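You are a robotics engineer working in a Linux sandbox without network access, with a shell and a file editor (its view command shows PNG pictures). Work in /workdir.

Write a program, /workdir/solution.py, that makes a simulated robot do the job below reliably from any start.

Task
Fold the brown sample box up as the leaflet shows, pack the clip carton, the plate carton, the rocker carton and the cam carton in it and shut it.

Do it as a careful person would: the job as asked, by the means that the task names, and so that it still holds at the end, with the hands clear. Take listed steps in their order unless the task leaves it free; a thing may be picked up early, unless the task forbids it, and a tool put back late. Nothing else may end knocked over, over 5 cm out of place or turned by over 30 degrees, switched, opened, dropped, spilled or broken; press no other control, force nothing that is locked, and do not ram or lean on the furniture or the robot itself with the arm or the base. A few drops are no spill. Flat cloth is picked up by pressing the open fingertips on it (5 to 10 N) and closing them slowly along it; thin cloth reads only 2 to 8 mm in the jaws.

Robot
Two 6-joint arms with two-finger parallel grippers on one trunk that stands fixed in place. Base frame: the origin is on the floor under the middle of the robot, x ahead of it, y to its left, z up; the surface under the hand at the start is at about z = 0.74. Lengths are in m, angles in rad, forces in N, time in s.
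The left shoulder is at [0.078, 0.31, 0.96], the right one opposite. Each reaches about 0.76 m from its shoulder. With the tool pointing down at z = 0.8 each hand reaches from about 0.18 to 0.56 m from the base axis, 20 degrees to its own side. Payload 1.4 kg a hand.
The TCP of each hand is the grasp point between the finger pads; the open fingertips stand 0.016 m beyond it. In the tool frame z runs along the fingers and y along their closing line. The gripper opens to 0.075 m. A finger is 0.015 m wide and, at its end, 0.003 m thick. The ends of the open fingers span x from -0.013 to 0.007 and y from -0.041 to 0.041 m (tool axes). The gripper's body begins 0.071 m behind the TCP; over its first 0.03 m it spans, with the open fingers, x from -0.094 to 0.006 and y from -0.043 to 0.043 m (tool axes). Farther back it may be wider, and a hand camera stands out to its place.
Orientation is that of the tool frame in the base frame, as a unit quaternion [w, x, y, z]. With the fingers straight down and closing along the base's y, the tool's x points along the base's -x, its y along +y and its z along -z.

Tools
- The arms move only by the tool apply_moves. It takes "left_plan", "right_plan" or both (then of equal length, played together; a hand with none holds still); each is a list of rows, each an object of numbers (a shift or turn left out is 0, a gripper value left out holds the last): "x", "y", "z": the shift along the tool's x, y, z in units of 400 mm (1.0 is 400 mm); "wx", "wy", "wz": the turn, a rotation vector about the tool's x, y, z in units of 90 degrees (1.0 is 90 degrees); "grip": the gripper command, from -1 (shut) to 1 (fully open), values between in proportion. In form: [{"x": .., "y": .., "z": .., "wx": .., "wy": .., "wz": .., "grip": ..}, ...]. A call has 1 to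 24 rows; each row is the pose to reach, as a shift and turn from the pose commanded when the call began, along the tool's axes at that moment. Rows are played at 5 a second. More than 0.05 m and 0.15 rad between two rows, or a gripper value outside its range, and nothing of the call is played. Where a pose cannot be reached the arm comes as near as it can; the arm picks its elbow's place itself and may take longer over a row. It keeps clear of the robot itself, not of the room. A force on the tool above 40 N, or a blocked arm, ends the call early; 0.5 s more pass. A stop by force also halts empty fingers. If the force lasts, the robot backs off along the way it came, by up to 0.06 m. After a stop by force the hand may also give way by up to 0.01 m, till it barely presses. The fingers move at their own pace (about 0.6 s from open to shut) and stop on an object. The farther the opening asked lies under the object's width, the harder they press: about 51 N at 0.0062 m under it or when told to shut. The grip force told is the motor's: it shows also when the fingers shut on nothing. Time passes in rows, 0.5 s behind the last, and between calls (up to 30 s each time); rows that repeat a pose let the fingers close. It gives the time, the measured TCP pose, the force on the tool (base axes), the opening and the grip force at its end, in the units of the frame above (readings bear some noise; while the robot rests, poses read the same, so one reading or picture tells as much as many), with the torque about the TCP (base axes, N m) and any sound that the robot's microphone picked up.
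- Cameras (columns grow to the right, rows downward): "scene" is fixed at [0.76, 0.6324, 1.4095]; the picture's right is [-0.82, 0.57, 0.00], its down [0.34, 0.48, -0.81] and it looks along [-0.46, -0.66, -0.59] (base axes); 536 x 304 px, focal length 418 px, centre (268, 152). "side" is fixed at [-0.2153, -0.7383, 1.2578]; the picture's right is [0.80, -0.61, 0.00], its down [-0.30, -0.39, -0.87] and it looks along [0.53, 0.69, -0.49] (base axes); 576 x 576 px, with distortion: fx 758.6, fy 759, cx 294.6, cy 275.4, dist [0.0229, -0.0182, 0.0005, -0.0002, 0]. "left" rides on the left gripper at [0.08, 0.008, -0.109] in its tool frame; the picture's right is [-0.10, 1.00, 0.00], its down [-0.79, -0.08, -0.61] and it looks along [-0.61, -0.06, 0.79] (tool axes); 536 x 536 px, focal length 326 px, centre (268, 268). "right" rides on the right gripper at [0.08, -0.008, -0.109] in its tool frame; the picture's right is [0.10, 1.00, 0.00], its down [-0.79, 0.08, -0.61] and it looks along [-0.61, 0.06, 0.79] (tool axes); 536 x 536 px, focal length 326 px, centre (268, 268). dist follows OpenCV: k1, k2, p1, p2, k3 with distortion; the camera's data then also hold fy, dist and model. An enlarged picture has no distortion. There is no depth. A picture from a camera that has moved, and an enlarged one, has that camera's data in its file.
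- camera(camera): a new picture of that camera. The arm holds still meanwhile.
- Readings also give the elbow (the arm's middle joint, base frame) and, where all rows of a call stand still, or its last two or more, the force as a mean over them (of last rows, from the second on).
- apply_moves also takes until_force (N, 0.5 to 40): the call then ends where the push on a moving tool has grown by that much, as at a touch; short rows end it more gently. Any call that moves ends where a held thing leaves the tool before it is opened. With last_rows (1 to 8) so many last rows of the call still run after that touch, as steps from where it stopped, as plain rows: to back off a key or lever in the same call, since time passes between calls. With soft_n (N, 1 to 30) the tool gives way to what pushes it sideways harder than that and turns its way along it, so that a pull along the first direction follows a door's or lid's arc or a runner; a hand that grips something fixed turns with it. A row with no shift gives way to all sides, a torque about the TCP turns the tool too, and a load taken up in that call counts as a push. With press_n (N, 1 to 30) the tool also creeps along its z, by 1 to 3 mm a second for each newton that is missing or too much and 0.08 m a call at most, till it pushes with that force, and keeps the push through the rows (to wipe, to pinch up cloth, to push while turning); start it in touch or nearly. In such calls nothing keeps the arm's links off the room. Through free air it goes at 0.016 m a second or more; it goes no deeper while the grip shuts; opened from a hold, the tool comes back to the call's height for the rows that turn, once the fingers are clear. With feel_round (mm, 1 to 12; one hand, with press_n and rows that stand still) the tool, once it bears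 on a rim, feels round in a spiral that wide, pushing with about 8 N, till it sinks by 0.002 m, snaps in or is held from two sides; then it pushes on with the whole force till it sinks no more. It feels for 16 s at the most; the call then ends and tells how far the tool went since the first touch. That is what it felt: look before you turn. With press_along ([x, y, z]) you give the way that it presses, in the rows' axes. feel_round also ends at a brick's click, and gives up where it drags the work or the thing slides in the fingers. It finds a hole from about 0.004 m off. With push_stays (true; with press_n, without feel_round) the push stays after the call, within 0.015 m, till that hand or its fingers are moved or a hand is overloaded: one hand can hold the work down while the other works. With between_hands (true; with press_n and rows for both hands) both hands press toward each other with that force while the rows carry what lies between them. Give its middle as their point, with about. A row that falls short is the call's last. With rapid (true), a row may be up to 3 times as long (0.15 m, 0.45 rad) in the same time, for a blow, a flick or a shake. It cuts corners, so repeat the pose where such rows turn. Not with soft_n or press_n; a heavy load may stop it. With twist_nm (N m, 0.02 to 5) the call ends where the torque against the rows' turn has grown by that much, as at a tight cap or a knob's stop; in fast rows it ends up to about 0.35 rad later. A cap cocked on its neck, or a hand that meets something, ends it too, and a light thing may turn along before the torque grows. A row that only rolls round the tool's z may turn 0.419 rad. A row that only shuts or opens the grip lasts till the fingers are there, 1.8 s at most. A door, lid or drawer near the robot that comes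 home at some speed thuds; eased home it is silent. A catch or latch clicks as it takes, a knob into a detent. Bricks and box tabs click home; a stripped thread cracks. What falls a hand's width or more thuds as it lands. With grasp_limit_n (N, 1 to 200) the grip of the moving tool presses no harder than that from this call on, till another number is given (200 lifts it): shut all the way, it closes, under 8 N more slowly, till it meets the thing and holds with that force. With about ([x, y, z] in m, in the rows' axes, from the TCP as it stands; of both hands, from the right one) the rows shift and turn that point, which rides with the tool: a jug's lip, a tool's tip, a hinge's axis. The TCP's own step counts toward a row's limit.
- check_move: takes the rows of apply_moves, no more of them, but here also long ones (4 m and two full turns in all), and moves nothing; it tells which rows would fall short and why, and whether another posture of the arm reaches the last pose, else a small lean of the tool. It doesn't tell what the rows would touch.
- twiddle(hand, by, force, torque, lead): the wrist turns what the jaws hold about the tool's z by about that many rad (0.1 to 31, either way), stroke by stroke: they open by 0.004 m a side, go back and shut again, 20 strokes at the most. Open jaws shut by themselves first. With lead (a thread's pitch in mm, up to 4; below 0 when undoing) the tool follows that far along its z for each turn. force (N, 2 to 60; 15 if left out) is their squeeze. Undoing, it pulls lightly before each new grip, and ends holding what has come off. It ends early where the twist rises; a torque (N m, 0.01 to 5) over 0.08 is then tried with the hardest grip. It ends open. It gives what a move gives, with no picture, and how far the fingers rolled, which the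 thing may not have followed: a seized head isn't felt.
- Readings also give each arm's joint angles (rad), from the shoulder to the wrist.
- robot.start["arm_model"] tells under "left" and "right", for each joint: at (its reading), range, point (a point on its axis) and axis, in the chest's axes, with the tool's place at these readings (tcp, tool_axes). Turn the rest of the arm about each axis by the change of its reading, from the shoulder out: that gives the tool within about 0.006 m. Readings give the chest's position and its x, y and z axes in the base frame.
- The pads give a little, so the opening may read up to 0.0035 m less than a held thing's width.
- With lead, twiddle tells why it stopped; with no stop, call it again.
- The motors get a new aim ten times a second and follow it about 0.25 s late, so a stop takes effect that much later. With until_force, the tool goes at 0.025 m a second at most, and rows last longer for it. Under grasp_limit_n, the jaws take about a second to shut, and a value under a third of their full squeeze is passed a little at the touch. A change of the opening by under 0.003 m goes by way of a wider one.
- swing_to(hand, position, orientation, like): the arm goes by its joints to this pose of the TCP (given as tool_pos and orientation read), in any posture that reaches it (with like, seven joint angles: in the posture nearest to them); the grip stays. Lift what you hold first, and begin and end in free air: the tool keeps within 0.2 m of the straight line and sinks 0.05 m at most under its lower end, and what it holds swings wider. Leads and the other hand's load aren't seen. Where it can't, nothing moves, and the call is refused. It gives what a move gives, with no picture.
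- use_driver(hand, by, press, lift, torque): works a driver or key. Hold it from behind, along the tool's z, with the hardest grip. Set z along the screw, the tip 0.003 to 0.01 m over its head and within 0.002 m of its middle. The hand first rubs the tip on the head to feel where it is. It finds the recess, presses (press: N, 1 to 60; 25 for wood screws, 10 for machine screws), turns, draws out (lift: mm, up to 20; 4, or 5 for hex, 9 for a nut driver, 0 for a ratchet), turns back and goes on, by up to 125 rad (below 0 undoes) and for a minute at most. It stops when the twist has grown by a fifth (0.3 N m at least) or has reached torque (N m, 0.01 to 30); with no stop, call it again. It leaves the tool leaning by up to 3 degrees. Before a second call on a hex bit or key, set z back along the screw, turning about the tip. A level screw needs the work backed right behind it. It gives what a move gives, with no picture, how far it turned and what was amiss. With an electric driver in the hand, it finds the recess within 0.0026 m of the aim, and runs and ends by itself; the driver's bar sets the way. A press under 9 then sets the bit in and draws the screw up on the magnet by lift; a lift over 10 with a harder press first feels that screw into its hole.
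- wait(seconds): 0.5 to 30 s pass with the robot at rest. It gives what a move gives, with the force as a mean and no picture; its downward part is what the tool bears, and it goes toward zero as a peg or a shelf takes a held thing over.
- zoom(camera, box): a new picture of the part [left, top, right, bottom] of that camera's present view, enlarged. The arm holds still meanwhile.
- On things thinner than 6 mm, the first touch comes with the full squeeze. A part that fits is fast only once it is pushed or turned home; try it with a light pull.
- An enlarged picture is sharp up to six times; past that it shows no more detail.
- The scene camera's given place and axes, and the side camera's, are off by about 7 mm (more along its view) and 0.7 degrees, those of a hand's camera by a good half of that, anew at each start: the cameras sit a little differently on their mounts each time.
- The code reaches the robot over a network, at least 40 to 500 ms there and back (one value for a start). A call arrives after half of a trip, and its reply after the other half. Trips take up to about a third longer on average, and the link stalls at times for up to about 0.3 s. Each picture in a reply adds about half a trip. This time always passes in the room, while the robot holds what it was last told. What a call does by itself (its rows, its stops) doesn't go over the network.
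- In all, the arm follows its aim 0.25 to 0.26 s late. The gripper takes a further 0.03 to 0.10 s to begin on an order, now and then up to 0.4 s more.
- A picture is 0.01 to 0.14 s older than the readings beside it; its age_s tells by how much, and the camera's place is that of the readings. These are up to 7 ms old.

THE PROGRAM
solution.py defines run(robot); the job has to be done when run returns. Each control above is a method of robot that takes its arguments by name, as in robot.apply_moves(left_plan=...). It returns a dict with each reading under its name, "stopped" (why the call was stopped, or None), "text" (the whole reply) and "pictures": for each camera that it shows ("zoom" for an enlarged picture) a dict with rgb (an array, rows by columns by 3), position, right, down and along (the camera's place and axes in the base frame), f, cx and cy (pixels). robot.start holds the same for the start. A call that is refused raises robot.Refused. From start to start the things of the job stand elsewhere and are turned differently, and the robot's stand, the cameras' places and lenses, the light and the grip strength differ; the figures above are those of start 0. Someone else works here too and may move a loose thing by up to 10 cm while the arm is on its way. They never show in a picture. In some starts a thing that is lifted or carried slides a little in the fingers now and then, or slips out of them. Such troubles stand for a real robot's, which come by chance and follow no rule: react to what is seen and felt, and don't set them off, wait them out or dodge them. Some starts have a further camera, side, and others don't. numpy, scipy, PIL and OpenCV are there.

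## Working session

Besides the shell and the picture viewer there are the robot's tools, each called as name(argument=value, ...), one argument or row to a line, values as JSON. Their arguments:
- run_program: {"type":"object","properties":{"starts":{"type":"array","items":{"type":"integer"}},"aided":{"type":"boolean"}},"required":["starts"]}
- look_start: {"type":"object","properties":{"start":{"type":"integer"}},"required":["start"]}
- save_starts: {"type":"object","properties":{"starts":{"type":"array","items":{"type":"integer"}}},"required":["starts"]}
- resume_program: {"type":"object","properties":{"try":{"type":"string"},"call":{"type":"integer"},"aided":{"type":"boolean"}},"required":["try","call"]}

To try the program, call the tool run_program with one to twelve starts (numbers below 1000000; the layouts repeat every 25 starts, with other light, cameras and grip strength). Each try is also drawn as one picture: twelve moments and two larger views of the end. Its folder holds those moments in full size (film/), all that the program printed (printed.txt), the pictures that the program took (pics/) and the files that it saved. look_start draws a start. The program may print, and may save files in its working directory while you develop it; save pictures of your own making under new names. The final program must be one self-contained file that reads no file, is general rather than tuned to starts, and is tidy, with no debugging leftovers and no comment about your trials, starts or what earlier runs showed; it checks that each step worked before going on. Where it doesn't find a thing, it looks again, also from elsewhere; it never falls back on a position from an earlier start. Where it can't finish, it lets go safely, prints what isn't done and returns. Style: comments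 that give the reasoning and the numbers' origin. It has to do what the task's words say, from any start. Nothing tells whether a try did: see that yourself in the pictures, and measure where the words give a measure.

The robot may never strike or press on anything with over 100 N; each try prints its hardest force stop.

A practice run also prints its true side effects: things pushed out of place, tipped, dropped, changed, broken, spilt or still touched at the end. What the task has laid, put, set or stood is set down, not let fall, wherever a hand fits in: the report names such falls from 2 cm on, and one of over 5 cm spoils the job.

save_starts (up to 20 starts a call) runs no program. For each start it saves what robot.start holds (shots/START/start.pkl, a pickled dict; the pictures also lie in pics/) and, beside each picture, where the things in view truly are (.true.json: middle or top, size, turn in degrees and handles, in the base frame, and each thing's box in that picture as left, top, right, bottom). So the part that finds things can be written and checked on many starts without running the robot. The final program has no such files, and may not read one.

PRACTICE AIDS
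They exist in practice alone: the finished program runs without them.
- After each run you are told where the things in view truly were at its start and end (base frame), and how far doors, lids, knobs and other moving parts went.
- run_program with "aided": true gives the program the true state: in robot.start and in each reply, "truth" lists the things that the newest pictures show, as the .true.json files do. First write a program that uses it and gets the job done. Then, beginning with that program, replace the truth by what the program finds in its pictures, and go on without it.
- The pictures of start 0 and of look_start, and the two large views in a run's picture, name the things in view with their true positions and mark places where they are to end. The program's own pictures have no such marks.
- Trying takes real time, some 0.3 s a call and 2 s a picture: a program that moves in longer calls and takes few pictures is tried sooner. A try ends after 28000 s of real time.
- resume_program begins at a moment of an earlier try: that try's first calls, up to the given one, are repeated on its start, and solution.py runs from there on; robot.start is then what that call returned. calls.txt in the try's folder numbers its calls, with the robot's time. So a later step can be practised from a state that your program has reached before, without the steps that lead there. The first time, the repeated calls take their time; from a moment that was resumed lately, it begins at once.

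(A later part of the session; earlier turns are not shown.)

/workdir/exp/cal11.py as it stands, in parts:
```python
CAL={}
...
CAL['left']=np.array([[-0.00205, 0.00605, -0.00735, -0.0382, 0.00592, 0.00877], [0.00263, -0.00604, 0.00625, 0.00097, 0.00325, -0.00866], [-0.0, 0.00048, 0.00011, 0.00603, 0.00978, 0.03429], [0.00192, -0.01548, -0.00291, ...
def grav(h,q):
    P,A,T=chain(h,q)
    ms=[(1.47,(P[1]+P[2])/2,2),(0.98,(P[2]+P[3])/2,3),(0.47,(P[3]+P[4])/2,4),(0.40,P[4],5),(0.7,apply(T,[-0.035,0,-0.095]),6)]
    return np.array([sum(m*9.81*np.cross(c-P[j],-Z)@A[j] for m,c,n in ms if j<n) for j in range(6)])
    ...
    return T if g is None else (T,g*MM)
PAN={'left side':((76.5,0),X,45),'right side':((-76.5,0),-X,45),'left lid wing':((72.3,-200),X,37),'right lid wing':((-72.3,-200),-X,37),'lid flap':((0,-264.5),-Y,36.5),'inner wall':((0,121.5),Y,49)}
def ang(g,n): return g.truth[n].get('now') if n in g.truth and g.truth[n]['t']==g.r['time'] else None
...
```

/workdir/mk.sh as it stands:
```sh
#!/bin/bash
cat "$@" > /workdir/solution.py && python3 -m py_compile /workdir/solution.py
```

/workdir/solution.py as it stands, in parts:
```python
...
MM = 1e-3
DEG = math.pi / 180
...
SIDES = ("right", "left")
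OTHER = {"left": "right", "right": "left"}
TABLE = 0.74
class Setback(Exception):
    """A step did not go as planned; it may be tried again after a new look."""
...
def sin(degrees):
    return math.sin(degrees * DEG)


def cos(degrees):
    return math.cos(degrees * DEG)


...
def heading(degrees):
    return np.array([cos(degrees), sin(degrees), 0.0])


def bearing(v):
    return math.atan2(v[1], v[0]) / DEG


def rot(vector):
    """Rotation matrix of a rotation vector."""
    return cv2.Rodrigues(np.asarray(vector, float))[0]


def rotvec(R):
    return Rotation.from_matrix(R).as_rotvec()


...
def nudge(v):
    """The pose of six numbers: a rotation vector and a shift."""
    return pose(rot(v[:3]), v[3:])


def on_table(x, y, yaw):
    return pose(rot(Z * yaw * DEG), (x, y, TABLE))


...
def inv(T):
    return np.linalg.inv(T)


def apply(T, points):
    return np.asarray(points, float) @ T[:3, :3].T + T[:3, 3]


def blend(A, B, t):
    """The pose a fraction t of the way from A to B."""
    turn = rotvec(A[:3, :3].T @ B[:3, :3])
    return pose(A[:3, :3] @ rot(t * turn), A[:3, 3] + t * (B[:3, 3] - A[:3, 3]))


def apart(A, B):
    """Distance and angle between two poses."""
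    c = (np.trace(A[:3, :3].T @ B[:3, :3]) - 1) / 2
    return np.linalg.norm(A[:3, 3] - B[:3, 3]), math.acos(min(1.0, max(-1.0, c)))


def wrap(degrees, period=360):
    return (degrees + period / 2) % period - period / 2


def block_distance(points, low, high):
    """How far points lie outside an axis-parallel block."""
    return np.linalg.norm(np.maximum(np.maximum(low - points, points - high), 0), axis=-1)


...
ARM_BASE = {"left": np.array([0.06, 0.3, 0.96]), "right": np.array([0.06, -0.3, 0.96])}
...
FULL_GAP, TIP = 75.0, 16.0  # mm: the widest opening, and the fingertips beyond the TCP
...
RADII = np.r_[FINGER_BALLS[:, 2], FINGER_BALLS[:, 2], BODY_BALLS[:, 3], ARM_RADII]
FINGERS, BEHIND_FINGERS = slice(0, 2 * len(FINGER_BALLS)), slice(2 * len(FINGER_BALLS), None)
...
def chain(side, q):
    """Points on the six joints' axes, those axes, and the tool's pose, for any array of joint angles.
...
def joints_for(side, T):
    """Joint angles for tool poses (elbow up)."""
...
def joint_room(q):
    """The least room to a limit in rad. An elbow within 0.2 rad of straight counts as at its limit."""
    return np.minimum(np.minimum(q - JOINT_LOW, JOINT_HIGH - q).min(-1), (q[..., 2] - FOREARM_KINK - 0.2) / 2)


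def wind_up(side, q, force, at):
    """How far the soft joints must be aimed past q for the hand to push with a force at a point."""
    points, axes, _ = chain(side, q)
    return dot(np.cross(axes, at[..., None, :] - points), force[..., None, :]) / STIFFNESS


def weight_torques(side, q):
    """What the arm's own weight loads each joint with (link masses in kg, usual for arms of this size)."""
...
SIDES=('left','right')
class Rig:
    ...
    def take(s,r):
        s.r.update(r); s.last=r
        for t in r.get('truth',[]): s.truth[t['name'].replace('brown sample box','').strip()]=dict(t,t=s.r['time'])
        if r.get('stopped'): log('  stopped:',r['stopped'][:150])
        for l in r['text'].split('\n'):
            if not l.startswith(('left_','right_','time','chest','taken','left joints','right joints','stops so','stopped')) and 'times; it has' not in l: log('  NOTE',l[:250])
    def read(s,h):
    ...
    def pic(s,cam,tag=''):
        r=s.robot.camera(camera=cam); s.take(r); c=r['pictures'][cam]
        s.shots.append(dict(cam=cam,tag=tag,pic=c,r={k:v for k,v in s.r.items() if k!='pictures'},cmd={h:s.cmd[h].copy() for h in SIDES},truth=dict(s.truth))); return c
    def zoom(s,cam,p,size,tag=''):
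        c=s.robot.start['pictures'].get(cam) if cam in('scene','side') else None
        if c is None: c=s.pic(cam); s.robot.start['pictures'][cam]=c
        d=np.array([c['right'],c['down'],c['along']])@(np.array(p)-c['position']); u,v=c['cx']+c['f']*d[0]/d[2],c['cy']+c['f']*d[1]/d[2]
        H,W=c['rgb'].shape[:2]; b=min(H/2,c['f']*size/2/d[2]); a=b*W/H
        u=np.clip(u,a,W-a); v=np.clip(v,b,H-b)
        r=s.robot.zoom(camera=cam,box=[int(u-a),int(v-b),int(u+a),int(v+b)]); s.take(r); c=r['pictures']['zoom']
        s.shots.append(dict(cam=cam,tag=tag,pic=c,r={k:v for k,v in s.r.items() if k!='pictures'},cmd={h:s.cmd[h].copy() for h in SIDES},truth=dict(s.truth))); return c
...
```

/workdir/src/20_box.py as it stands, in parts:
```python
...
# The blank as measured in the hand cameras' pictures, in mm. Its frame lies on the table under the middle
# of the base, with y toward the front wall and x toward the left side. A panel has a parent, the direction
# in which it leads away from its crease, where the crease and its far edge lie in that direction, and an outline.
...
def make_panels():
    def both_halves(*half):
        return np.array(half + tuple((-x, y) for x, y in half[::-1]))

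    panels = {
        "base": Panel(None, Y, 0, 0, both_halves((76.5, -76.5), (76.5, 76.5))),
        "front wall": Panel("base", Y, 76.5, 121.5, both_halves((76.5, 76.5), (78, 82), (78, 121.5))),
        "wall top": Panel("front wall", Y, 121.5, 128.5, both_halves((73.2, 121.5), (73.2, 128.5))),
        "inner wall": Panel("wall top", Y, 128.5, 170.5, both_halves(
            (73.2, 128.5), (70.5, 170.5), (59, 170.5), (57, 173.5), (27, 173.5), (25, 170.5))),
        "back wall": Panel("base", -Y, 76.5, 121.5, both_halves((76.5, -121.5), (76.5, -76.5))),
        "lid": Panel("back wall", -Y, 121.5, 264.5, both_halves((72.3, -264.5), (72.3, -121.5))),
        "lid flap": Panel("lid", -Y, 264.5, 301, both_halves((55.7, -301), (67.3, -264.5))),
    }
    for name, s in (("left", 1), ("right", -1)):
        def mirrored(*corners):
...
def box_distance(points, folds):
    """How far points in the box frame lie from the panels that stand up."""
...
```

```bash
cd /workdir && cat > src/30_rig.py <<'E'
# ---------------------------------------------------------------- driving the arms

# One pose of a motion: the tool's pose, the opening expected and the one asked for (mm), and the force
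# that the hand is to push with (N) at a point of the tool.
Key = namedtuple("Key", "T gap grip force at")


def key(R, point, place, gap, grip=None, force=(0, 0, 0), at=None):
    """The tool turned by R, with its point (mm, tool frame) at a place (mm)."""
    T = pose(R, (np.asarray(place, float) - R @ point) * MM)
    return Key(T, gap, gap if grip is None else grip, np.asarray(force, float),
               np.asarray(point if at is None else at, float) * MM)


def raised(k, height):
    """A key lifted by so many mm, with no force."""
    return k._replace(T=pose(p=Z * height * MM) @ k.T, force=np.zeros(3))


def facing(camera_side, lean=0.0, toward=None):
    """Tool axes with the fingers down and the camera toward a bearing, the hand leaning toward another."""
    x = heading(camera_side)
    tipped = rot(np.cross(Z, heading(camera_side if toward is None else toward)) * lean * DEG)
    return tipped @ np.array([x, np.cross(-Z, x), -Z]).T


def lowest_corner(R, gap):
    corners = np.array([(x, s * (gap / 2 + 1.5), TIP) for x in (-7, 7) for s in (-1, 1)])
    weights = np.exp(-(corners @ R[2] - (corners @ R[2]).min()))
    return weights @ corners / weights.sum()


class Arm:
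    """What is known of one arm: its last command, and how its true pose differs from the one it reads."""

    def __init__(self, side, reply):
        self.side = side
        self.errors = np.zeros((4, 6))  # joint offsets, sag per N m, the stand's pose, the camera mount's pose
        self.read(reply)
        self.command, self.grip = self.reading, self.gap

    def read(self, reply):
        if self.side + "_tool_pos" in reply:
            w, *xyz = reply[self.side + "_orientation"]
            self.reading = pose(Rotation.from_quat([*xyz, w]).as_matrix(), reply[self.side + "_tool_pos"])
            self.gap = reply[self.side + "_opening"] / MM
            self.squeeze = reply[self.side + "_gripper_force"]
            self.force = np.array(reply[self.side + "_contact_force"])

    def true_pose(self, q, errors=None):
        offset, sag, stand, _ = self.errors if errors is None else errors
        return nudge(stand) @ chain(self.side, q + offset + sag * weight_torques(self.side, q))[2]

    @property
    def pose(self):
        return self.true_pose(joints_for(self.side, self.reading))

    @property
    def balls(self):
        return balls(self.side, joints_for(self.side, self.pose), self.gap)

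    def aim(self, frame, keys):
        """The joint angles to command so that the tool truly takes these keys and pushes as they say."""
        offset, sag, stand, _ = self.errors
        T = inv(nudge(stand)) @ frame @ np.array([k.T for k in keys])
        q = joints_for(self.side, T)
        at = (T[:, :3, :3] @ np.array([k.at for k in keys])[..., None])[..., 0] + T[:, :3, 3]
        push = wind_up(self.side, q, np.array([k.force for k in keys]) @ frame[:3, :3].T, at)
        return q - offset - sag * weight_torques(self.side, q) + push


class Rig:
    """The robot's calls. Rows count from the commanded pose, so that pose is kept track of here."""

    def __init__(self, robot):
        self.robot = robot
        self.arms = {side: Arm(side, robot.start) for side in SIDES}
        self.text = ""

    def call(self, name, **arguments):
        try:
            reply = getattr(self.robot, name)(**arguments)
        except self.robot.Refused as refusal:
            raise Setback(f"{name} was refused: {refusal}") from None
        for arm in self.arms.values():
            arm.read(reply)
        self.text = reply["text"]
        return reply

    def check(self, arm, reply):
        if reply["stopped"] or "out of reach" in reply["text"]:
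            arm.command, arm.grip = arm.reading, min(arm.grip, arm.gap)
            raise Setback(reply["stopped"] or f"the {arm.side} hand fell short")

    def swing(self, side, q):
        """Go through free air by the joints. The pose is absolute, which also rights the tracked command."""
        arm, T = self.arms[side], chain(side, q)[2]
        x, y, z, w = Rotation.from_matrix(T[:3, :3]).as_quat().tolist()
        like = np.insert(q * ((-1, 1, 1, 1, -1, -1) if side == "left" else 1) + (0, 0, 0, 0, math.pi / 2, 0), 2, 0)
        reply = self.call("swing_to", hand=side, position=T[:3, 3].tolist(), orientation=[w, x, y, z],
                          like=like.tolist())
        arm.command = T
        self.check(arm, reply)

    def play(self, side, targets, step, **options):
        """Go through commanded poses with their openings, at most step mm a row."""
        arm, rows = self.arms[side], []
        for (A, a), (B, b) in zip([(arm.command, arm.grip)] + targets, targets):
            distance, angle = apart(A, B)
            n = max(1, math.ceil(max(distance / MM / step, angle / 0.12, abs(b - a) / step / 2)))
            rows += [(blend(A, B, i / n), a + (b - a) * i / n) for i in range(1, n + 1)]
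        for first in range(0, len(rows), 24):
            plan = []
            for T, grip in rows[first:first + 24]:
                D = inv(arm.command) @ T
                numbers = np.r_[D[:3, 3] / 0.4, rotvec(D[:3, :3]) / (90 * DEG), np.clip(2 * grip / FULL_GAP - 1, -1, 1)]
                plan.append(dict(zip(("x", "y", "z", "wx", "wy", "wz", "grip"), numbers.tolist())))
            reply = self.call("apply_moves", **{side + "_plan": plan}, **options)
            arm.command, arm.grip = T, grip
            self.check(arm, reply)

    def go(self, side, frame, keys, step=25, **options):
        poses = chain(side, self.arms[side].aim(frame, keys))[2]
        self.play(side, [(T, k.grip) for T, k in zip(poses, keys)], step, **options)

    def set_grip(self, side, grip):
        arm = self.arms[side]
        if abs(arm.grip - grip) > 3:
            self.play(side, [(arm.command, grip)], 40)


E
cat > src/40_plan.py <<'E'
# ---------------------------------------------------------------- planning

BEAM = np.array([[-0.2, -0.45, 0.79], [0.16, 0.45, 0.865]])  # the crossbeam that the arms stand on
ROOM_NEEDED, ROOM_WANTED = 0.006, 0.03
ROOM_PER_RAD = 0.2  # to weigh a joint's room to its limit against a distance

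# One way to do a step: a hand, its keys by phase, and how much less it is liked (in m of room).
Way = namedtuple("Way", "side phases dislike")
Plan = namedtuple("Plan", "score room way hold")


def keys_of(way):
    return [k for keys in way.phases.values() for k in keys]


def outline_of(way):
    """A few keys that stand for the whole motion."""
    return [keys[i] for keys in way.phases.values() for i in sorted({0, len(keys) // 2, len(keys) - 1})]


def between(a, b):
    """The least distance between two arms, for each row of poses of the first against all poses of the second."""
    b = b.reshape(-1, 3)
    d = (cdist(a.reshape(-1, 3), b) - np.tile(RADII, len(b) // len(RADII))).min(1)
    return (d.reshape(a.shape[:-1]) - RADII).reshape(len(a), -1).min(1)


def holds(side, spots, press=22):
    """Ways to pin the blank with the fingertips. Card on this table has a friction of about 0.45,
    so the usual press withstands 10 N sideways. The jaws stay ajar, or they would count as gripping."""
    leans = [(0, 0)] + list(itertools.product((22, 40, 52), range(0, 360, 30)))
    ways = []
    for spot, camera_side, (lean, toward) in itertools.product(spots, range(0, 360, 45), leans):
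        R = facing(camera_side, lean, toward)
        down = key(R, lowest_corner(R, 4), (*spot, CARD), 4, force=-press * Z)
        above = down._replace(T=pose(p=(Z - R[:, 2]) * 0.045) @ down.T, force=np.zeros(3))
        ways.append(Way(side, {"above": [above], "down": [down]}, lean * 1e-4))
    return ways


class Planner:
    """Chooses among ways by the room that they leave to the joints' limits and to all that is in the way."""

    def __init__(self, arms, scene):
        self.arms, self.scene = arms, scene

    def static_room(self, side, centres):
        hand, r = centres[..., :-4, :], RADII[:-4]
        own = np.linalg.norm(hand[..., None, :] - centres[..., None, -2:, :], axis=-1).min(-1) - RADII[-1]
        stand = block_distance(hand, ARM_BASE[side] - 0.1 * Z, ARM_BASE[side] + 0.02 * Z) - 0.065
        room = np.minimum.reduce([own, stand, block_distance(hand, *BEAM), self.scene.leaflet_distance(hand)]) - r
        return np.minimum(room.min(-1), (hand[..., 2] - r - TABLE - 0.02)[..., BEHIND_FINGERS].min(-1))

    def key_room(self, side, frame, keys):
        """The room at each key, and the arm's balls there."""
        gaps = np.array([k.gap for k in keys])
        aims = self.arms[side].aim(frame, keys)
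        q = joints_for(side, frame @ np.array([k.T for k in keys]))
        room = ROOM_PER_RAD * np.minimum(joint_room(aims), joint_room(q - self.arms[side].errors[0]))
        centres, fit = np.zeros((len(keys), len(RADII), 3)), room > 0
        centres[fit] = balls(side, q[fit], gaps[fit])
        # The robot holds back from itself by the commanded pose, so that one needs room too.
        aimed = (block_distance(balls(side, aims[fit], gaps[fit]), *BEAM) - RADII).min(-1) - 0.005
        room[fit] = np.minimum.reduce([room[fit], self.static_room(side, centres[fit]), aimed])
        return room, centres

    def rate(self, ways, frame, box, shapes, touching):
        """(score, room, way, balls) of the ways that fit, best first. Touching fingers may meet the box."""
        rated, part = [], BEHIND_FINGERS if touching else slice(None)
        for side in SIDES:
            own = [way for way in ways if way.side == side]
            if not own:
                continue
            room, centres = self.key_room(side, frame, [k for way in own for k in outline_of(way)])
            room, centres = room.reshape(len(own), -1).min(1), centres.reshape(len(own), -1, len(RADII), 3)
            fit = np.flatnonzero(room > 0)
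            for folds in shapes:
                distance = box_distance(apply(inv(box), centres[fit][:, :, part]), folds) - RADII[part]
                room[fit] = np.minimum(room[fit], distance.min((1, 2)))
            rated += [(min(room[i], ROOM_WANTED) - own[i].dislike, room[i], own[i], centres[i])
                      for i in fit if room[i] > 0]
        return sorted(rated, key=lambda entry: -entry[0])

    def plan(self, step, box):
        """The best way, with a hold for the other hand where the step needs one, if the box lies so."""
        best, rated_holds = Plan(-1.0, -1.0, None, None), {}
        for score, room, way, centres in self.rate(step.ways, box, box, step.shapes[:1], True):
            if score <= best.score:
                break
            if not step.holds:
                return Plan(score, room, way, None)
            other = OTHER[way.side]
            if other not in rated_holds:
                rated_holds[other] = self.rate(step.holds[other], box, box, step.shapes, False)
            if rated_holds[other]:
                distances = between(np.array([entry[3][-1] for entry in rated_holds[other]]), centres) - 0.005
                for (_, hold_room, hold, _), distance in zip(rated_holds[other], distances):
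                    least = min(room, hold_room, distance)
                    total = min(least, ROOM_WANTED) - way.dislike - hold.dislike
                    if total > best.score:
                        best = Plan(total, least, way, hold)
        return best

    def free_room(self, side, q, gap):
        """The room of an arm that is to touch nothing."""
        centres = balls(side, q, gap)
        box = box_distance(apply(inv(self.scene.box), centres), self.scene.folds) - RADII
        above = (centres[..., 2] - RADII).min(-1) - TABLE - 0.03
        return np.minimum.reduce([self.static_room(side, centres), box.min(-1), above,
                                  between(centres, self.arms[OTHER[side]].balls)])

    def rests(self, side):
        """Postures high above the table, from the middle to the arm's own side."""
        s = 1 if side == "left" else -1
        poses = [pose(facing(180 + s * turn, lean), ARM_BASE[side] + reach * heading(s * turn) + height * Z)
                 for turn in (-35, -10, 15, 40, 70) for reach, height, lean in ((0.27, 0.0, 8), (0.36, 0.08, 25))]
        return joints_for(side, np.array(poses))

    def route(self, side, goal):
        """Postures to swing through to a goal: straight if that is clear, else by way of higher ones."""
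        arm = self.arms[side]
        start = joints_for(side, arm.reading)

        def higher(q, height):
            return joints_for(side, pose(p=Z * height) @ chain(side, q)[2])

        def room(route):
            legs = [np.linspace(a, b, 3 + int(np.abs(b - a).max() / 0.15)) for a, b in zip([start] + route, route)]
            return self.free_room(side, np.vstack(legs), arm.gap).min()

        routes = [[goal]]
        for height in (0.05, 0.1, 0.16):
            routes += [[higher((start + goal) / 2, height), goal], [higher(start, height), higher(goal, height), goal]]
        for rest in sorted(self.rests(side), key=lambda q: abs(2 * q[0] - start[0] - goal[0])):
            routes += [[rest, goal], [np.r_[rest[:5], start[5]], np.r_[rest[:5], goal[5]], goal]]
        enough = min(0.015, self.free_room(side, np.array([start, goal]), arm.gap).min() - 0.003)
        for route in routes:
            if all(joint_room(q) > 0.02 for q in route[:-1]) and room(route) >= enough:
                return route
        return None


E
cat > src/50_steps.py <<'E'
# ---------------------------------------------------------------- the folding steps

def stays(bent):
    """Where a crease comes to rest after it was bent so far: it gives back the first 14 degrees and 40 % of the rest."""
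    return max(0.0, 0.6 * (bent - 14))


def jaw_axes(out, sense, tilt, lean):
    """Tool axes for jaws that close across a crease. out leads from the inner finger to the outer one; tilt
    raises the outer finger; lean turns the hand about the closing line, toward its camera."""
    y, z = sense * (out * cos(tilt) + Z * sin(tilt)), out * sin(tilt) - Z * cos(tilt)
    return np.array([np.cross(y, z), y, z]).T @ rot(-Y * lean * DEG)


class Step:
    """A piece of work on the box: the ways to do it, the holds that may go with it, and the box's shapes meanwhile."""

    def __init__(self, name, folds, result, ways, spots=(), passing=()):
        self.name, self.result, self.ways = name, result, ways
        self.shapes = [folds] + [{**folds, **shape} for shape in passing]
        self.holds = {side: holds(side, spots) for side in SIDES} if spots else None


class Pinch(Step):
    """Bend a panel at the blank's rim with one hand.

    The inner fingertip pins the blank behind the crease while the outer one presses on the panel's edge.
    Tilting the hand about the inner tip then lifts the edge by friction. From a panel that already stands
    high enough, shutting the jaws goes on to fold it over. A flat panel takes three pinches.
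    """

    PRESS = 22  # N; with less the inner tip slides

    def __init__(self, folds, name, wanted):
        panel, angle = PANELS[name], folds[name]
        self.out, self.length, self.angle = panel.out, panel.edge - panel.crease, angle
        self.middle = panel.out * panel.crease + (-205 * Y if "wing" in name else 0)
        self.rise = self.length * sin(angle)
        self.inset = min(31, FULL_GAP - 6 - self.length * cos(angle))
        self.tilt = 30 if angle < 50 else 25
        self.folding = self.span(self.tilt)[0] > 52
        self.bent = min(165, wanted / 0.6 + 14) if self.folding else self.tilt + self.span(self.tilt)[0]
        ways = [self.way(*style) for style in itertools.product(SIDES, (1, -1), (0, 8, 16))]
        super().__init__(name, folds, {name: stays(self.bent)}, ways)

    def span(self, tilt):
        """The angle between panel and closing line, and the opening, while the edge sticks to the finger."""
        steep = math.asin(min(0.9, (self.rise + self.inset * sin(tilt)) / self.length)) / DEG
        steep = max(steep, self.angle)
        return steep, self.length * cos(steep) + self.inset * cos(tilt)

    def way(self, side, sense, lean):
        def at(tilt, gap, press=0, grip=None, pull=0, share=0, height=CARD):
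            tip = np.array([7 if lean else 0, -sense * gap / 2, TIP])
            return key(jaw_axes(self.out, sense, tilt, lean), tip, self.middle - self.inset * self.out + height * Z,
                       gap, grip, -press * Z - pull * self.out, tip + share * sense * gap * Y)

        # At a flat panel the outer tip goes down onto the table, a card's thickness lower, and bears some of the press.
        low, share = (-2.3, 0.12) if self.angle < 10 else (0, 0)
        first, last = self.span(0)[1], self.span(self.tilt)[1]
        phases = {
            "above": [at(low, FULL_GAP, height=70)],
            "near": [at(low, FULL_GAP, height=max(15, self.rise + 10))],
            "press": [at(low, FULL_GAP), at(low, FULL_GAP, 6, share=share), at(low, FULL_GAP, self.PRESS, share=share)],
            "grip": [at(low, gap, self.PRESS, share=share) for gap in np.arange(70, first, -5)]
            + [at(low, first, self.PRESS, first - 10, 3, share)] * 3,
            "lift": [at(tilt, self.span(tilt)[1], self.PRESS, self.span(tilt)[1] - 20, 4)
                     for tilt in np.linspace(low + 5, self.tilt, 6)],
        }
        if self.folding:
            # The outer tip runs down the closing line till it meets the panel's face at the angle wanted.
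            shut = self.inset * (cos(self.tilt) + sin(self.tilt) / math.tan((self.bent - self.tilt) * DEG))
            phases["fold"] = [at(self.tilt, gap, self.PRESS, gap - 3, 5) for gap in np.linspace(last - 2, shut, 10)]
        phases["open"] = [at(self.tilt, FULL_GAP, self.PRESS / 2)]
        phases["leave"] = [at(self.tilt, FULL_GAP, height=15), at(10, FULL_GAP, height=75)]
        return Way(side, phases, lean * 4e-4)

    def run(self, go, arm):
        go("near")
        go("press", 5)
        # A flat edge needs a hard squeeze to stick to the finger; later on that would only shift the blank.
        go("grip", 40, grasp_limit_n=18 if self.angle < 10 else 9)
        go("lift", 40)
        if self.folding:
            go("fold", 40, grasp_limit_n=20)
        go("open", 6)
        go("leave")


class Ear(Step):
    """Turn an ear in while the other hand pins the blank.

    A creased side is so limp that a push on its ear only tips it. So the jaws first shut on the ear askew,
    which breaks its crease and keeps the side upright. Then the outer finger sweeps it far round.
    """

    ASKEW, BENT, HEIGHT = 50, 152, 25

    def __init__(self, folds, name):
        panel = PANELS[name]
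        self.along, self.across, self.length = panel.out, PANELS[panel.parent].out, panel.edge - panel.crease
        self.corner = (HALF_BASE + 1) * self.across + panel.crease * self.along + self.HEIGHT * Z
        self.slant = 36 * cos(folds[panel.parent]) * self.across
        self.angle = min(self.ASKEW, max(0, folds[name]))
        ways = [self.way(*style) for style in itertools.product(SIDES, (1, -1), (0, 15, 30))]
        spots = [(0, -150), (0, -210)] if self.along[1] > 0 else [(0, 150), (-40, 150)]
        super().__init__(name, folds, {name: stays(self.BENT - 12)}, ways, spots)

    def ray(self, angle):
        return self.along * cos(angle) - self.across * sin(angle)

    def way(self, side, sense, lean):
        # sense 1 has the fingers' straight edge toward the crease. At the height of the ear's top
        # their edges lie this far from their tip's corner, toward the crease:
        ray, R = self.ray, facing(bearing(-sense * self.ray(self.ASKEW)), lean)
        edge = 20 * math.tan(lean * DEG) if sense > 0 else 15 + 17 * math.tan((38 - lean) * DEG)
        grasp = self.length - (28 if sense > 0 else 9) + (edge if sense > 0 else 0)

        def at(place, gap, force=(0, 0, 0)):
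            return key(R, (7, 0, TIP), self.corner + place, gap, force=force)

        def sweep(angle):
            radius = np.interp(angle, (self.ASKEW, 90), (grasp - edge, self.length - 22))
            finger = radius * ray(angle) + edge * ray(self.ASKEW) - CARD / 2 * ray(angle + 90)
            return at(finger + 35 * ray(self.ASKEW + 90), 70, 1.5 * ray(angle + 90))

        first = at(grasp * ray(self.angle) + self.slant, 56)
        turning = zip(np.linspace(self.angle, self.ASKEW, 6), np.linspace(1, 0, 6), (42, 30, 22, 14, 6, 0))
        gripping = [at(grasp * ray(angle) + part * self.slant, gap) for angle, part, gap in turning]
        return Way(side, {
            "above": [raised(first, 55)],
            "down": [first],
            "grip": gripping + gripping[-1:],
            "open": [sweep(self.ASKEW)],
            "sweep": [sweep(angle) for angle in (*np.linspace(self.ASKEW + 10, self.BENT, 10), self.BENT)],
            "leave": [sweep(125), sweep(95), raised(sweep(70), 5), raised(sweep(70), 60)],
        }, lean * (3e-4 if sense > 0 else 1e-4))

    def run(self, go, arm):
        go("down", 15)
        go("grip", grasp_limit_n=15)
        go("open", 6)
        go("sweep")
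        go("leave")


class Roll(Step):
    """Raise the front wall, roll the inner wall over the ears and press it home, while the other hand pins the base.

    The shut fingers get under the inner wall's lifted edge and take it up and over. Then the jaws open, the
    inner tip pushing the inner wall down while the outer one comes down behind the front wall, and shut on both.
    """

    def __init__(self, folds):
        ways = [self.way(*style) for style in itertools.product(SIDES, (1, -1), (5, 15, 28), (-35, -22))]
        result = {name: 90 for name in PANELS if "front" in name or "side" in name or name in ("wall top", "inner wall")}
        super().__init__("front wall", folds, result, ways, [(0, -30), (0, -15)])

    @staticmethod
    def way(side, sense, lean, under):
        def at(ahead, height, tilt, gap=3, force=(0, 0), grip=None):
            return key(jaw_axes(Y, sense, tilt, lean), (7, -sense * gap / 2, TIP), (0, HALF_BASE + ahead, height),
                       gap, grip, (0, *force))

        def rising(angle):
            radius = np.interp(angle, (0, 90), (86, 74))
            return at(radius * cos(angle), 2 + radius * sin(angle), np.interp(angle, (30, 90), (under, -12)),
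                      force=(-3 * sin(angle) - cos(angle), 3 * cos(angle)))

        return Way(side, {
            "above": [at(108, 70, under)],
            "down": [at(108, 4, under)],
            "under": [at(87, 4, under)],
            "raise": [rising(angle) for angle in range(10, 91, 10)],
            "over": [at(-15, 70, -8, force=(-5, -2)), at(-28, 62, -4, force=(-4, -4)), at(-35, 55, 0, force=(-3, -5))],
            "open": [at(-35, 55, 0, 56, (-3, -5))],
            "tuck": [at(-35, 38, 0, 50, (0, -5)), at(-28, 25, 0, 34, (0, -3))],
            "shut": [at(-8.5, 18, 0, 10)] + [at(-8.5, 18, 0, 10, grip=0)] * 2,
            "leave": [at(-23, 18, 0, 40), at(-23, 80, 0, 40)],
        }, abs(lean - 15) * 2e-4 + (under + 35) * 3e-4)

    def run(self, go, arm):
        go("down")
        go("under", 8)
        go("raise", 15)
        go("over", 8)
        go("open", 6)
        go("tuck", 5)
        go("shut", 4, grasp_limit_n=40)
        go("leave")


E
cat > src/70_job.py <<'E'
# ---------------------------------------------------------------- the job

class Job:
    def __init__(self, robot):
        self.rig = Rig(robot)
        self.arms = self.rig.arms
        self.scene = Scene()
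        self.planner = Planner(self.arms, self.scene)

    def swing(self, side, goal):
        route = self.planner.route(side, goal)
        if route is None:
            raise Setback(f"no clear way for the {side} arm")
        for q in route:
            self.rig.swing(side, q)

    def make_room(self, side, needed):
        """Take an arm aside if it is near these balls of the other one."""
        if between(self.arms[side].balls[None], needed)[0] < 0.04:
            rests = self.planner.rests(side)
            room = np.minimum(between(balls(side, rests, FULL_GAP), needed) - 0.03,
                              self.planner.free_room(side, rests, FULL_GAP))
            self.swing(side, rests[np.minimum(room, 0.03).argmax()])

    def sweep_of(self, side, frame, keys):
        """The balls of an arm on its way to these keys and at them."""
        arm = self.arms[side]
        q = joints_for(side, np.array([arm.pose] + [frame @ k.T for k in keys]))
        return balls(side, np.vstack([np.linspace(q[0], q[1], 5)[1:], q[2:]]), FULL_GAP)

    def approach(self, side, frame, first):
        if first.grip < self.arms[side].grip:
            self.rig.set_grip(side, first.grip)
        self.swing(side, self.arms[side].aim(frame, [first])[0])
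        self.rig.set_grip(side, first.grip)

    def perform(self, step, plan):
        way, hold, box = plan.way, plan.hold, self.scene.box
        if hold:
            above, down = keys_of(hold)
            self.make_room(way.side, self.sweep_of(hold.side, box, [above, down]))
            self.approach(hold.side, box, above)
            self.rig.go(hold.side, box, [raised(down, 10)])
            self.rig.go(hold.side, box, [raised(down, 0), down._replace(force=down.force / 4), down], 6)
        else:
            self.make_room(OTHER[way.side], self.sweep_of(way.side, box, outline_of(way)))
        self.approach(way.side, box, way.phases["above"][0])

        def go(phase, pace=25, **options):
            self.rig.go(way.side, box, way.phases[phase], pace, **options)
            self.trace(step, way, phase)

        step.run(go, self.arms[way.side])
        self.scene.folds.update(step.result)
        if hold:
            self.make_room(way.side, self.sweep_of(hold.side, box, [above]))
            self.rig.go(hold.side, box, [raised(down, 0), raised(down, 10), above], 15)


E
cat > exp/dev.py <<'E'
import pickle,time
LOG=open('log.txt','w')
np.set_printoptions(precision=3,suppress=True,linewidth=200)
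def log(*a):
    print(' '.join(map(str,a)).replace("'",'').replace('right ','R').replace('left ','L').replace('np.float64',''),file=LOG); LOG.flush()
TRUTH={}; SHOTS=[]; NOW=[0]
_call=Rig.call
def take(r):
    NOW[0]=r.get('time',NOW[0])
    for t in r.get('truth',[]): TRUTH[t['name'].replace('brown sample box','').strip()]=dict(t,t=NOW[0])
def call(self,name,**a):
    r=_call(self,name,**a); take(r)
    for l in r['text'].split('\n'):
        if not l.startswith(('left_','right_','time','chest','taken','left joints','right joints','stops so')) and 'times; it has' not in l: log('  NOTE',l[:200])
    if r.get('pictures'): SHOTS.append(dict(cam=a['camera'],pic=r['pictures'].get(a['camera']) or r['pictures']['zoom'],zoom=name=='zoom',r={k:v for k,v in r.items() if k!='pictures'},read={h:(x.reading,x.gap) for h,x in self.arms.items()},truth=dict(TRUTH),t=NOW[0]))
    return r
Rig.call=call
def angles(): return {k:v['now'] for k,v in TRUTH.items() if 'now' in v and v['t']==NOW[0]}
def true_box():
    b=TRUTH['']; return on_table(*b['centre'][:2],b['yaw']-180)
SEEN={}
def changes():
    d={k:round(v) for k,v in angles().items() if abs(v-SEEN.get(k,0))>1.5}; SEEN.update(d); return d
FIXED={}
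def zoom(job,cam,at=(0,0,30),size=0.35):
    if cam not in FIXED: FIXED[cam]=job.rig.call('camera',camera=cam)['pictures'][cam]
    c=FIXED[cam]; p=apply(job.scene.box,np.array(at)*MM)
    d=np.array([c['right'],c['down'],c['along']])@(p-c['position']); u,v=c['cx']+c['f']*d[0]/d[2],c['cy']+c['f']*d[1]/d[2]
    H,W=c['rgb'].shape[:2]; b=min(H/2,c['f']*size/2/d[2]); a=b*W/H
    u=np.clip(u,a,W-a); v=np.clip(v,b,H-b)
    job.rig.call('zoom',camera=cam,box=[int(u-a),int(v-b),int(u+a),int(v+b)])
FILM={}
def trace(self,step,way,phase):
    arm=self.arms[way.side]; k=way.phases[phase][-1]; Bi=inv(self.scene.box)
    if phase in FILM: zoom(self,*FILM[phase])
    b=TRUTH.get(''); box='' if b is None or b['t']!=NOW[0] else f"box {(apply(Bi,b['centre'])/MM).round()} {wrap(b['yaw']-180-bearing(self.scene.box[:,0])):.0f} {b['tilt']}"
    if phase not in QUIET: log(f'   {phase}: err',((apply(Bi@arm.pose,k.at)-apply(k.T,k.at))/MM).round(),f'gap {arm.gap:.0f}/{k.gap:.0f} sq {arm.squeeze:.0f} F',(Bi[:3,:3]@arm.force).round(),box,changes())
QUIET={'near','press','grip','open','down'}
Job.trace=trace
def describe(w):
    if w is None: return ''
    R=keys_of(w)[1].T[:3,:3]; return f'{w.side} cam {bearing(R[:,0]):.0f} lean {math.acos(-R[2,2]*.99999)/DEG:.0f}>{bearing(-R[:,2]):.0f}'
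_perform=Job.perform
def perform(self,step,plan):
    log(f'{NOW[0]:.0f}s {type(step).__name__} {step.name} room {plan.room/MM:.0f}',describe(plan.way),'|',describe(plan.hold)); return _perform(self,step,plan)
Job.perform=perform
E
python3 - <<'E'
s=open('/workdir/exp/cal11.py').read().split('def grav')[0]
s+='''
class Scene:
    def __init__(s): s.box=on_table(.35,-.13,0); s.folds=dict(FLAT); s.foot=np.array([0.53,0,TABLE]); s.n=X
    def leaflet_distance(s,p): return np.maximum((p-s.foot)@(-s.n*cos(35)+Z*sin(35)),p[...,2]-1.01)
def tlook(job):
    zoom(job,'side',(0,-40,30),0.45); a=angles()
    if len(a)<14: zoom(job,'scene',(0,-40,30),0.4); a.update(angles())
    job.scene.box=true_box(); job.scene.folds.update(a); log('  look',job.scene.box[:2,3],round(bearing(job.scene.box[:,0])),len(a),changes())
def do(job,step):
    t=time.time(); plan=job.planner.plan(step,job.scene.box)
    if plan.way is None: raise Setback('no plan for '+step.name)
    job.perform(step,plan); tlook(job)
def run(robot):
    take(robot.start); job=Job(robot)
    for h in SIDES: job.arms[h].errors=CAL[h][[0,2,3,1]]
    try: tlook(job); main(job)
    except Setback as e: log('SETBACK',e)
    finally: pickle.dump(SHOTS,open('shots.pkl','wb'))
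'''
open('/workdir/exp/aid11.py','w').write(s)
E
cat > exp/e10.py <<'E'
def main(job):
    f=job.scene.folds
    for n in ('left side','right side'):
        for i in range(4):
            if f[n]<72: do(job,Pinch(dict(f),n,86))
    for n in ('left back ear','right back ear','left front ear','right front ear'): do(job,Ear(dict(f),n))
    do(job,Pinch(dict(f),'inner wall',20))
    QUIET.clear()
    for p in ('under','raise','over','open','tuck','shut','leave'): FILM[p]=('side',(0,76,40),0.25)
    do(job,Roll(dict(f)))
E
cat > mock.py <<'E'
"""dry run without physics: readings follow commands"""
import sys,os,pickle,runpy,time
os.makedirs('/tmp/mock',exist_ok=True); start=int(sys.argv[1]) if len(sys.argv)>1 else 11
S=pickle.load(open(f'/workdir/shots/{start}/start.pkl','rb')); os.chdir('/tmp/mock')
G={}; exec(compile(open('/workdir/solution.py').read(),'solution.py','exec'),G); globals().update({k:v for k,v in G.items() if k in('np','pose','rot','Rotation','math')})
class R:
    class Refused(Exception): pass
    def __init__(s):
        s.start=S; s.r={k:v for k,v in S.items() if k!='pictures'}; s.r['text']='time'; s.r['stopped']=None
    def T(s,h): w,*x=s.r[h+'_orientation']; return pose(Rotation.from_quat([*x,w]).as_matrix(),s.r[h+'_tool_pos'])
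    def set(s,h,T): q=Rotation.from_matrix(T[:3,:3]).as_quat(); s.r[h+'_orientation']=[q[3],*q[:3]]; s.r[h+'_tool_pos']=T[:3,3]
    def apply_moves(s,**a):
        for h in('left','right'):
            if h+'_plan' in a:
                r=a[h+'_plan'][-1]; s.set(h,s.T(h)@pose(rot(np.array([r['wx'],r['wy'],r['wz']])*math.pi/2),np.array([r['x'],r['y'],r['z']])*.4)); s.r[h+'_opening']=(r['grip']+1)*.0375; s.r['time']+=len(a[h+'_plan'])*.2+.7
        return dict(s.r)
    def swing_to(s,hand,position,orientation,like): s.r[hand+'_tool_pos']=position; s.r[hand+'_orientation']=orientation; s.r['time']+=1.4; return dict(s.r)
    def camera(s,camera): return dict(s.r,pictures={camera:S['pictures'][camera]})
    def zoom(s,camera,box): return dict(s.r,pictures={'zoom':S['pictures'][camera]})
    def wait(s,seconds): return dict(s.r)
if 'tlook' in G:
    def tl(job):
        if not hasattr(job,'x'): job.x=1; job.scene.folds.update(eval(sys.argv[2]) if len(sys.argv)>2 else {}); job.scene.box=G['on_table'](*eval(sys.argv[3])) if len(sys.argv)>3 else G['on_table'](.326,-.135,-1)
    G['tlook']=tl
t=time.time(); G['run'](R()); print('cpu',time.time()-t); os.system("grep -v '^   ' log.txt")
E
./mk.sh src/*.py exp/dev.py exp/aid11.py exp/e10.py && python3 mock.py
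```

```text
0s Pinch Lside room 32 Rcam -90 lean 2>-0 | 
15s Pinch Lside room 31 Rcam -90 lean 0>-180 | 
30s Pinch Lside room 26 Rcam -90 lean 0>-180 | 
49s Pinch Rside room 0 Lcam 89 lean 16>98 | 
66s Pinch Rside room 2 Lcam 90 lean 16>90 | 
SETBACK no plan for Rside
cpu 0.21975207328796387
```

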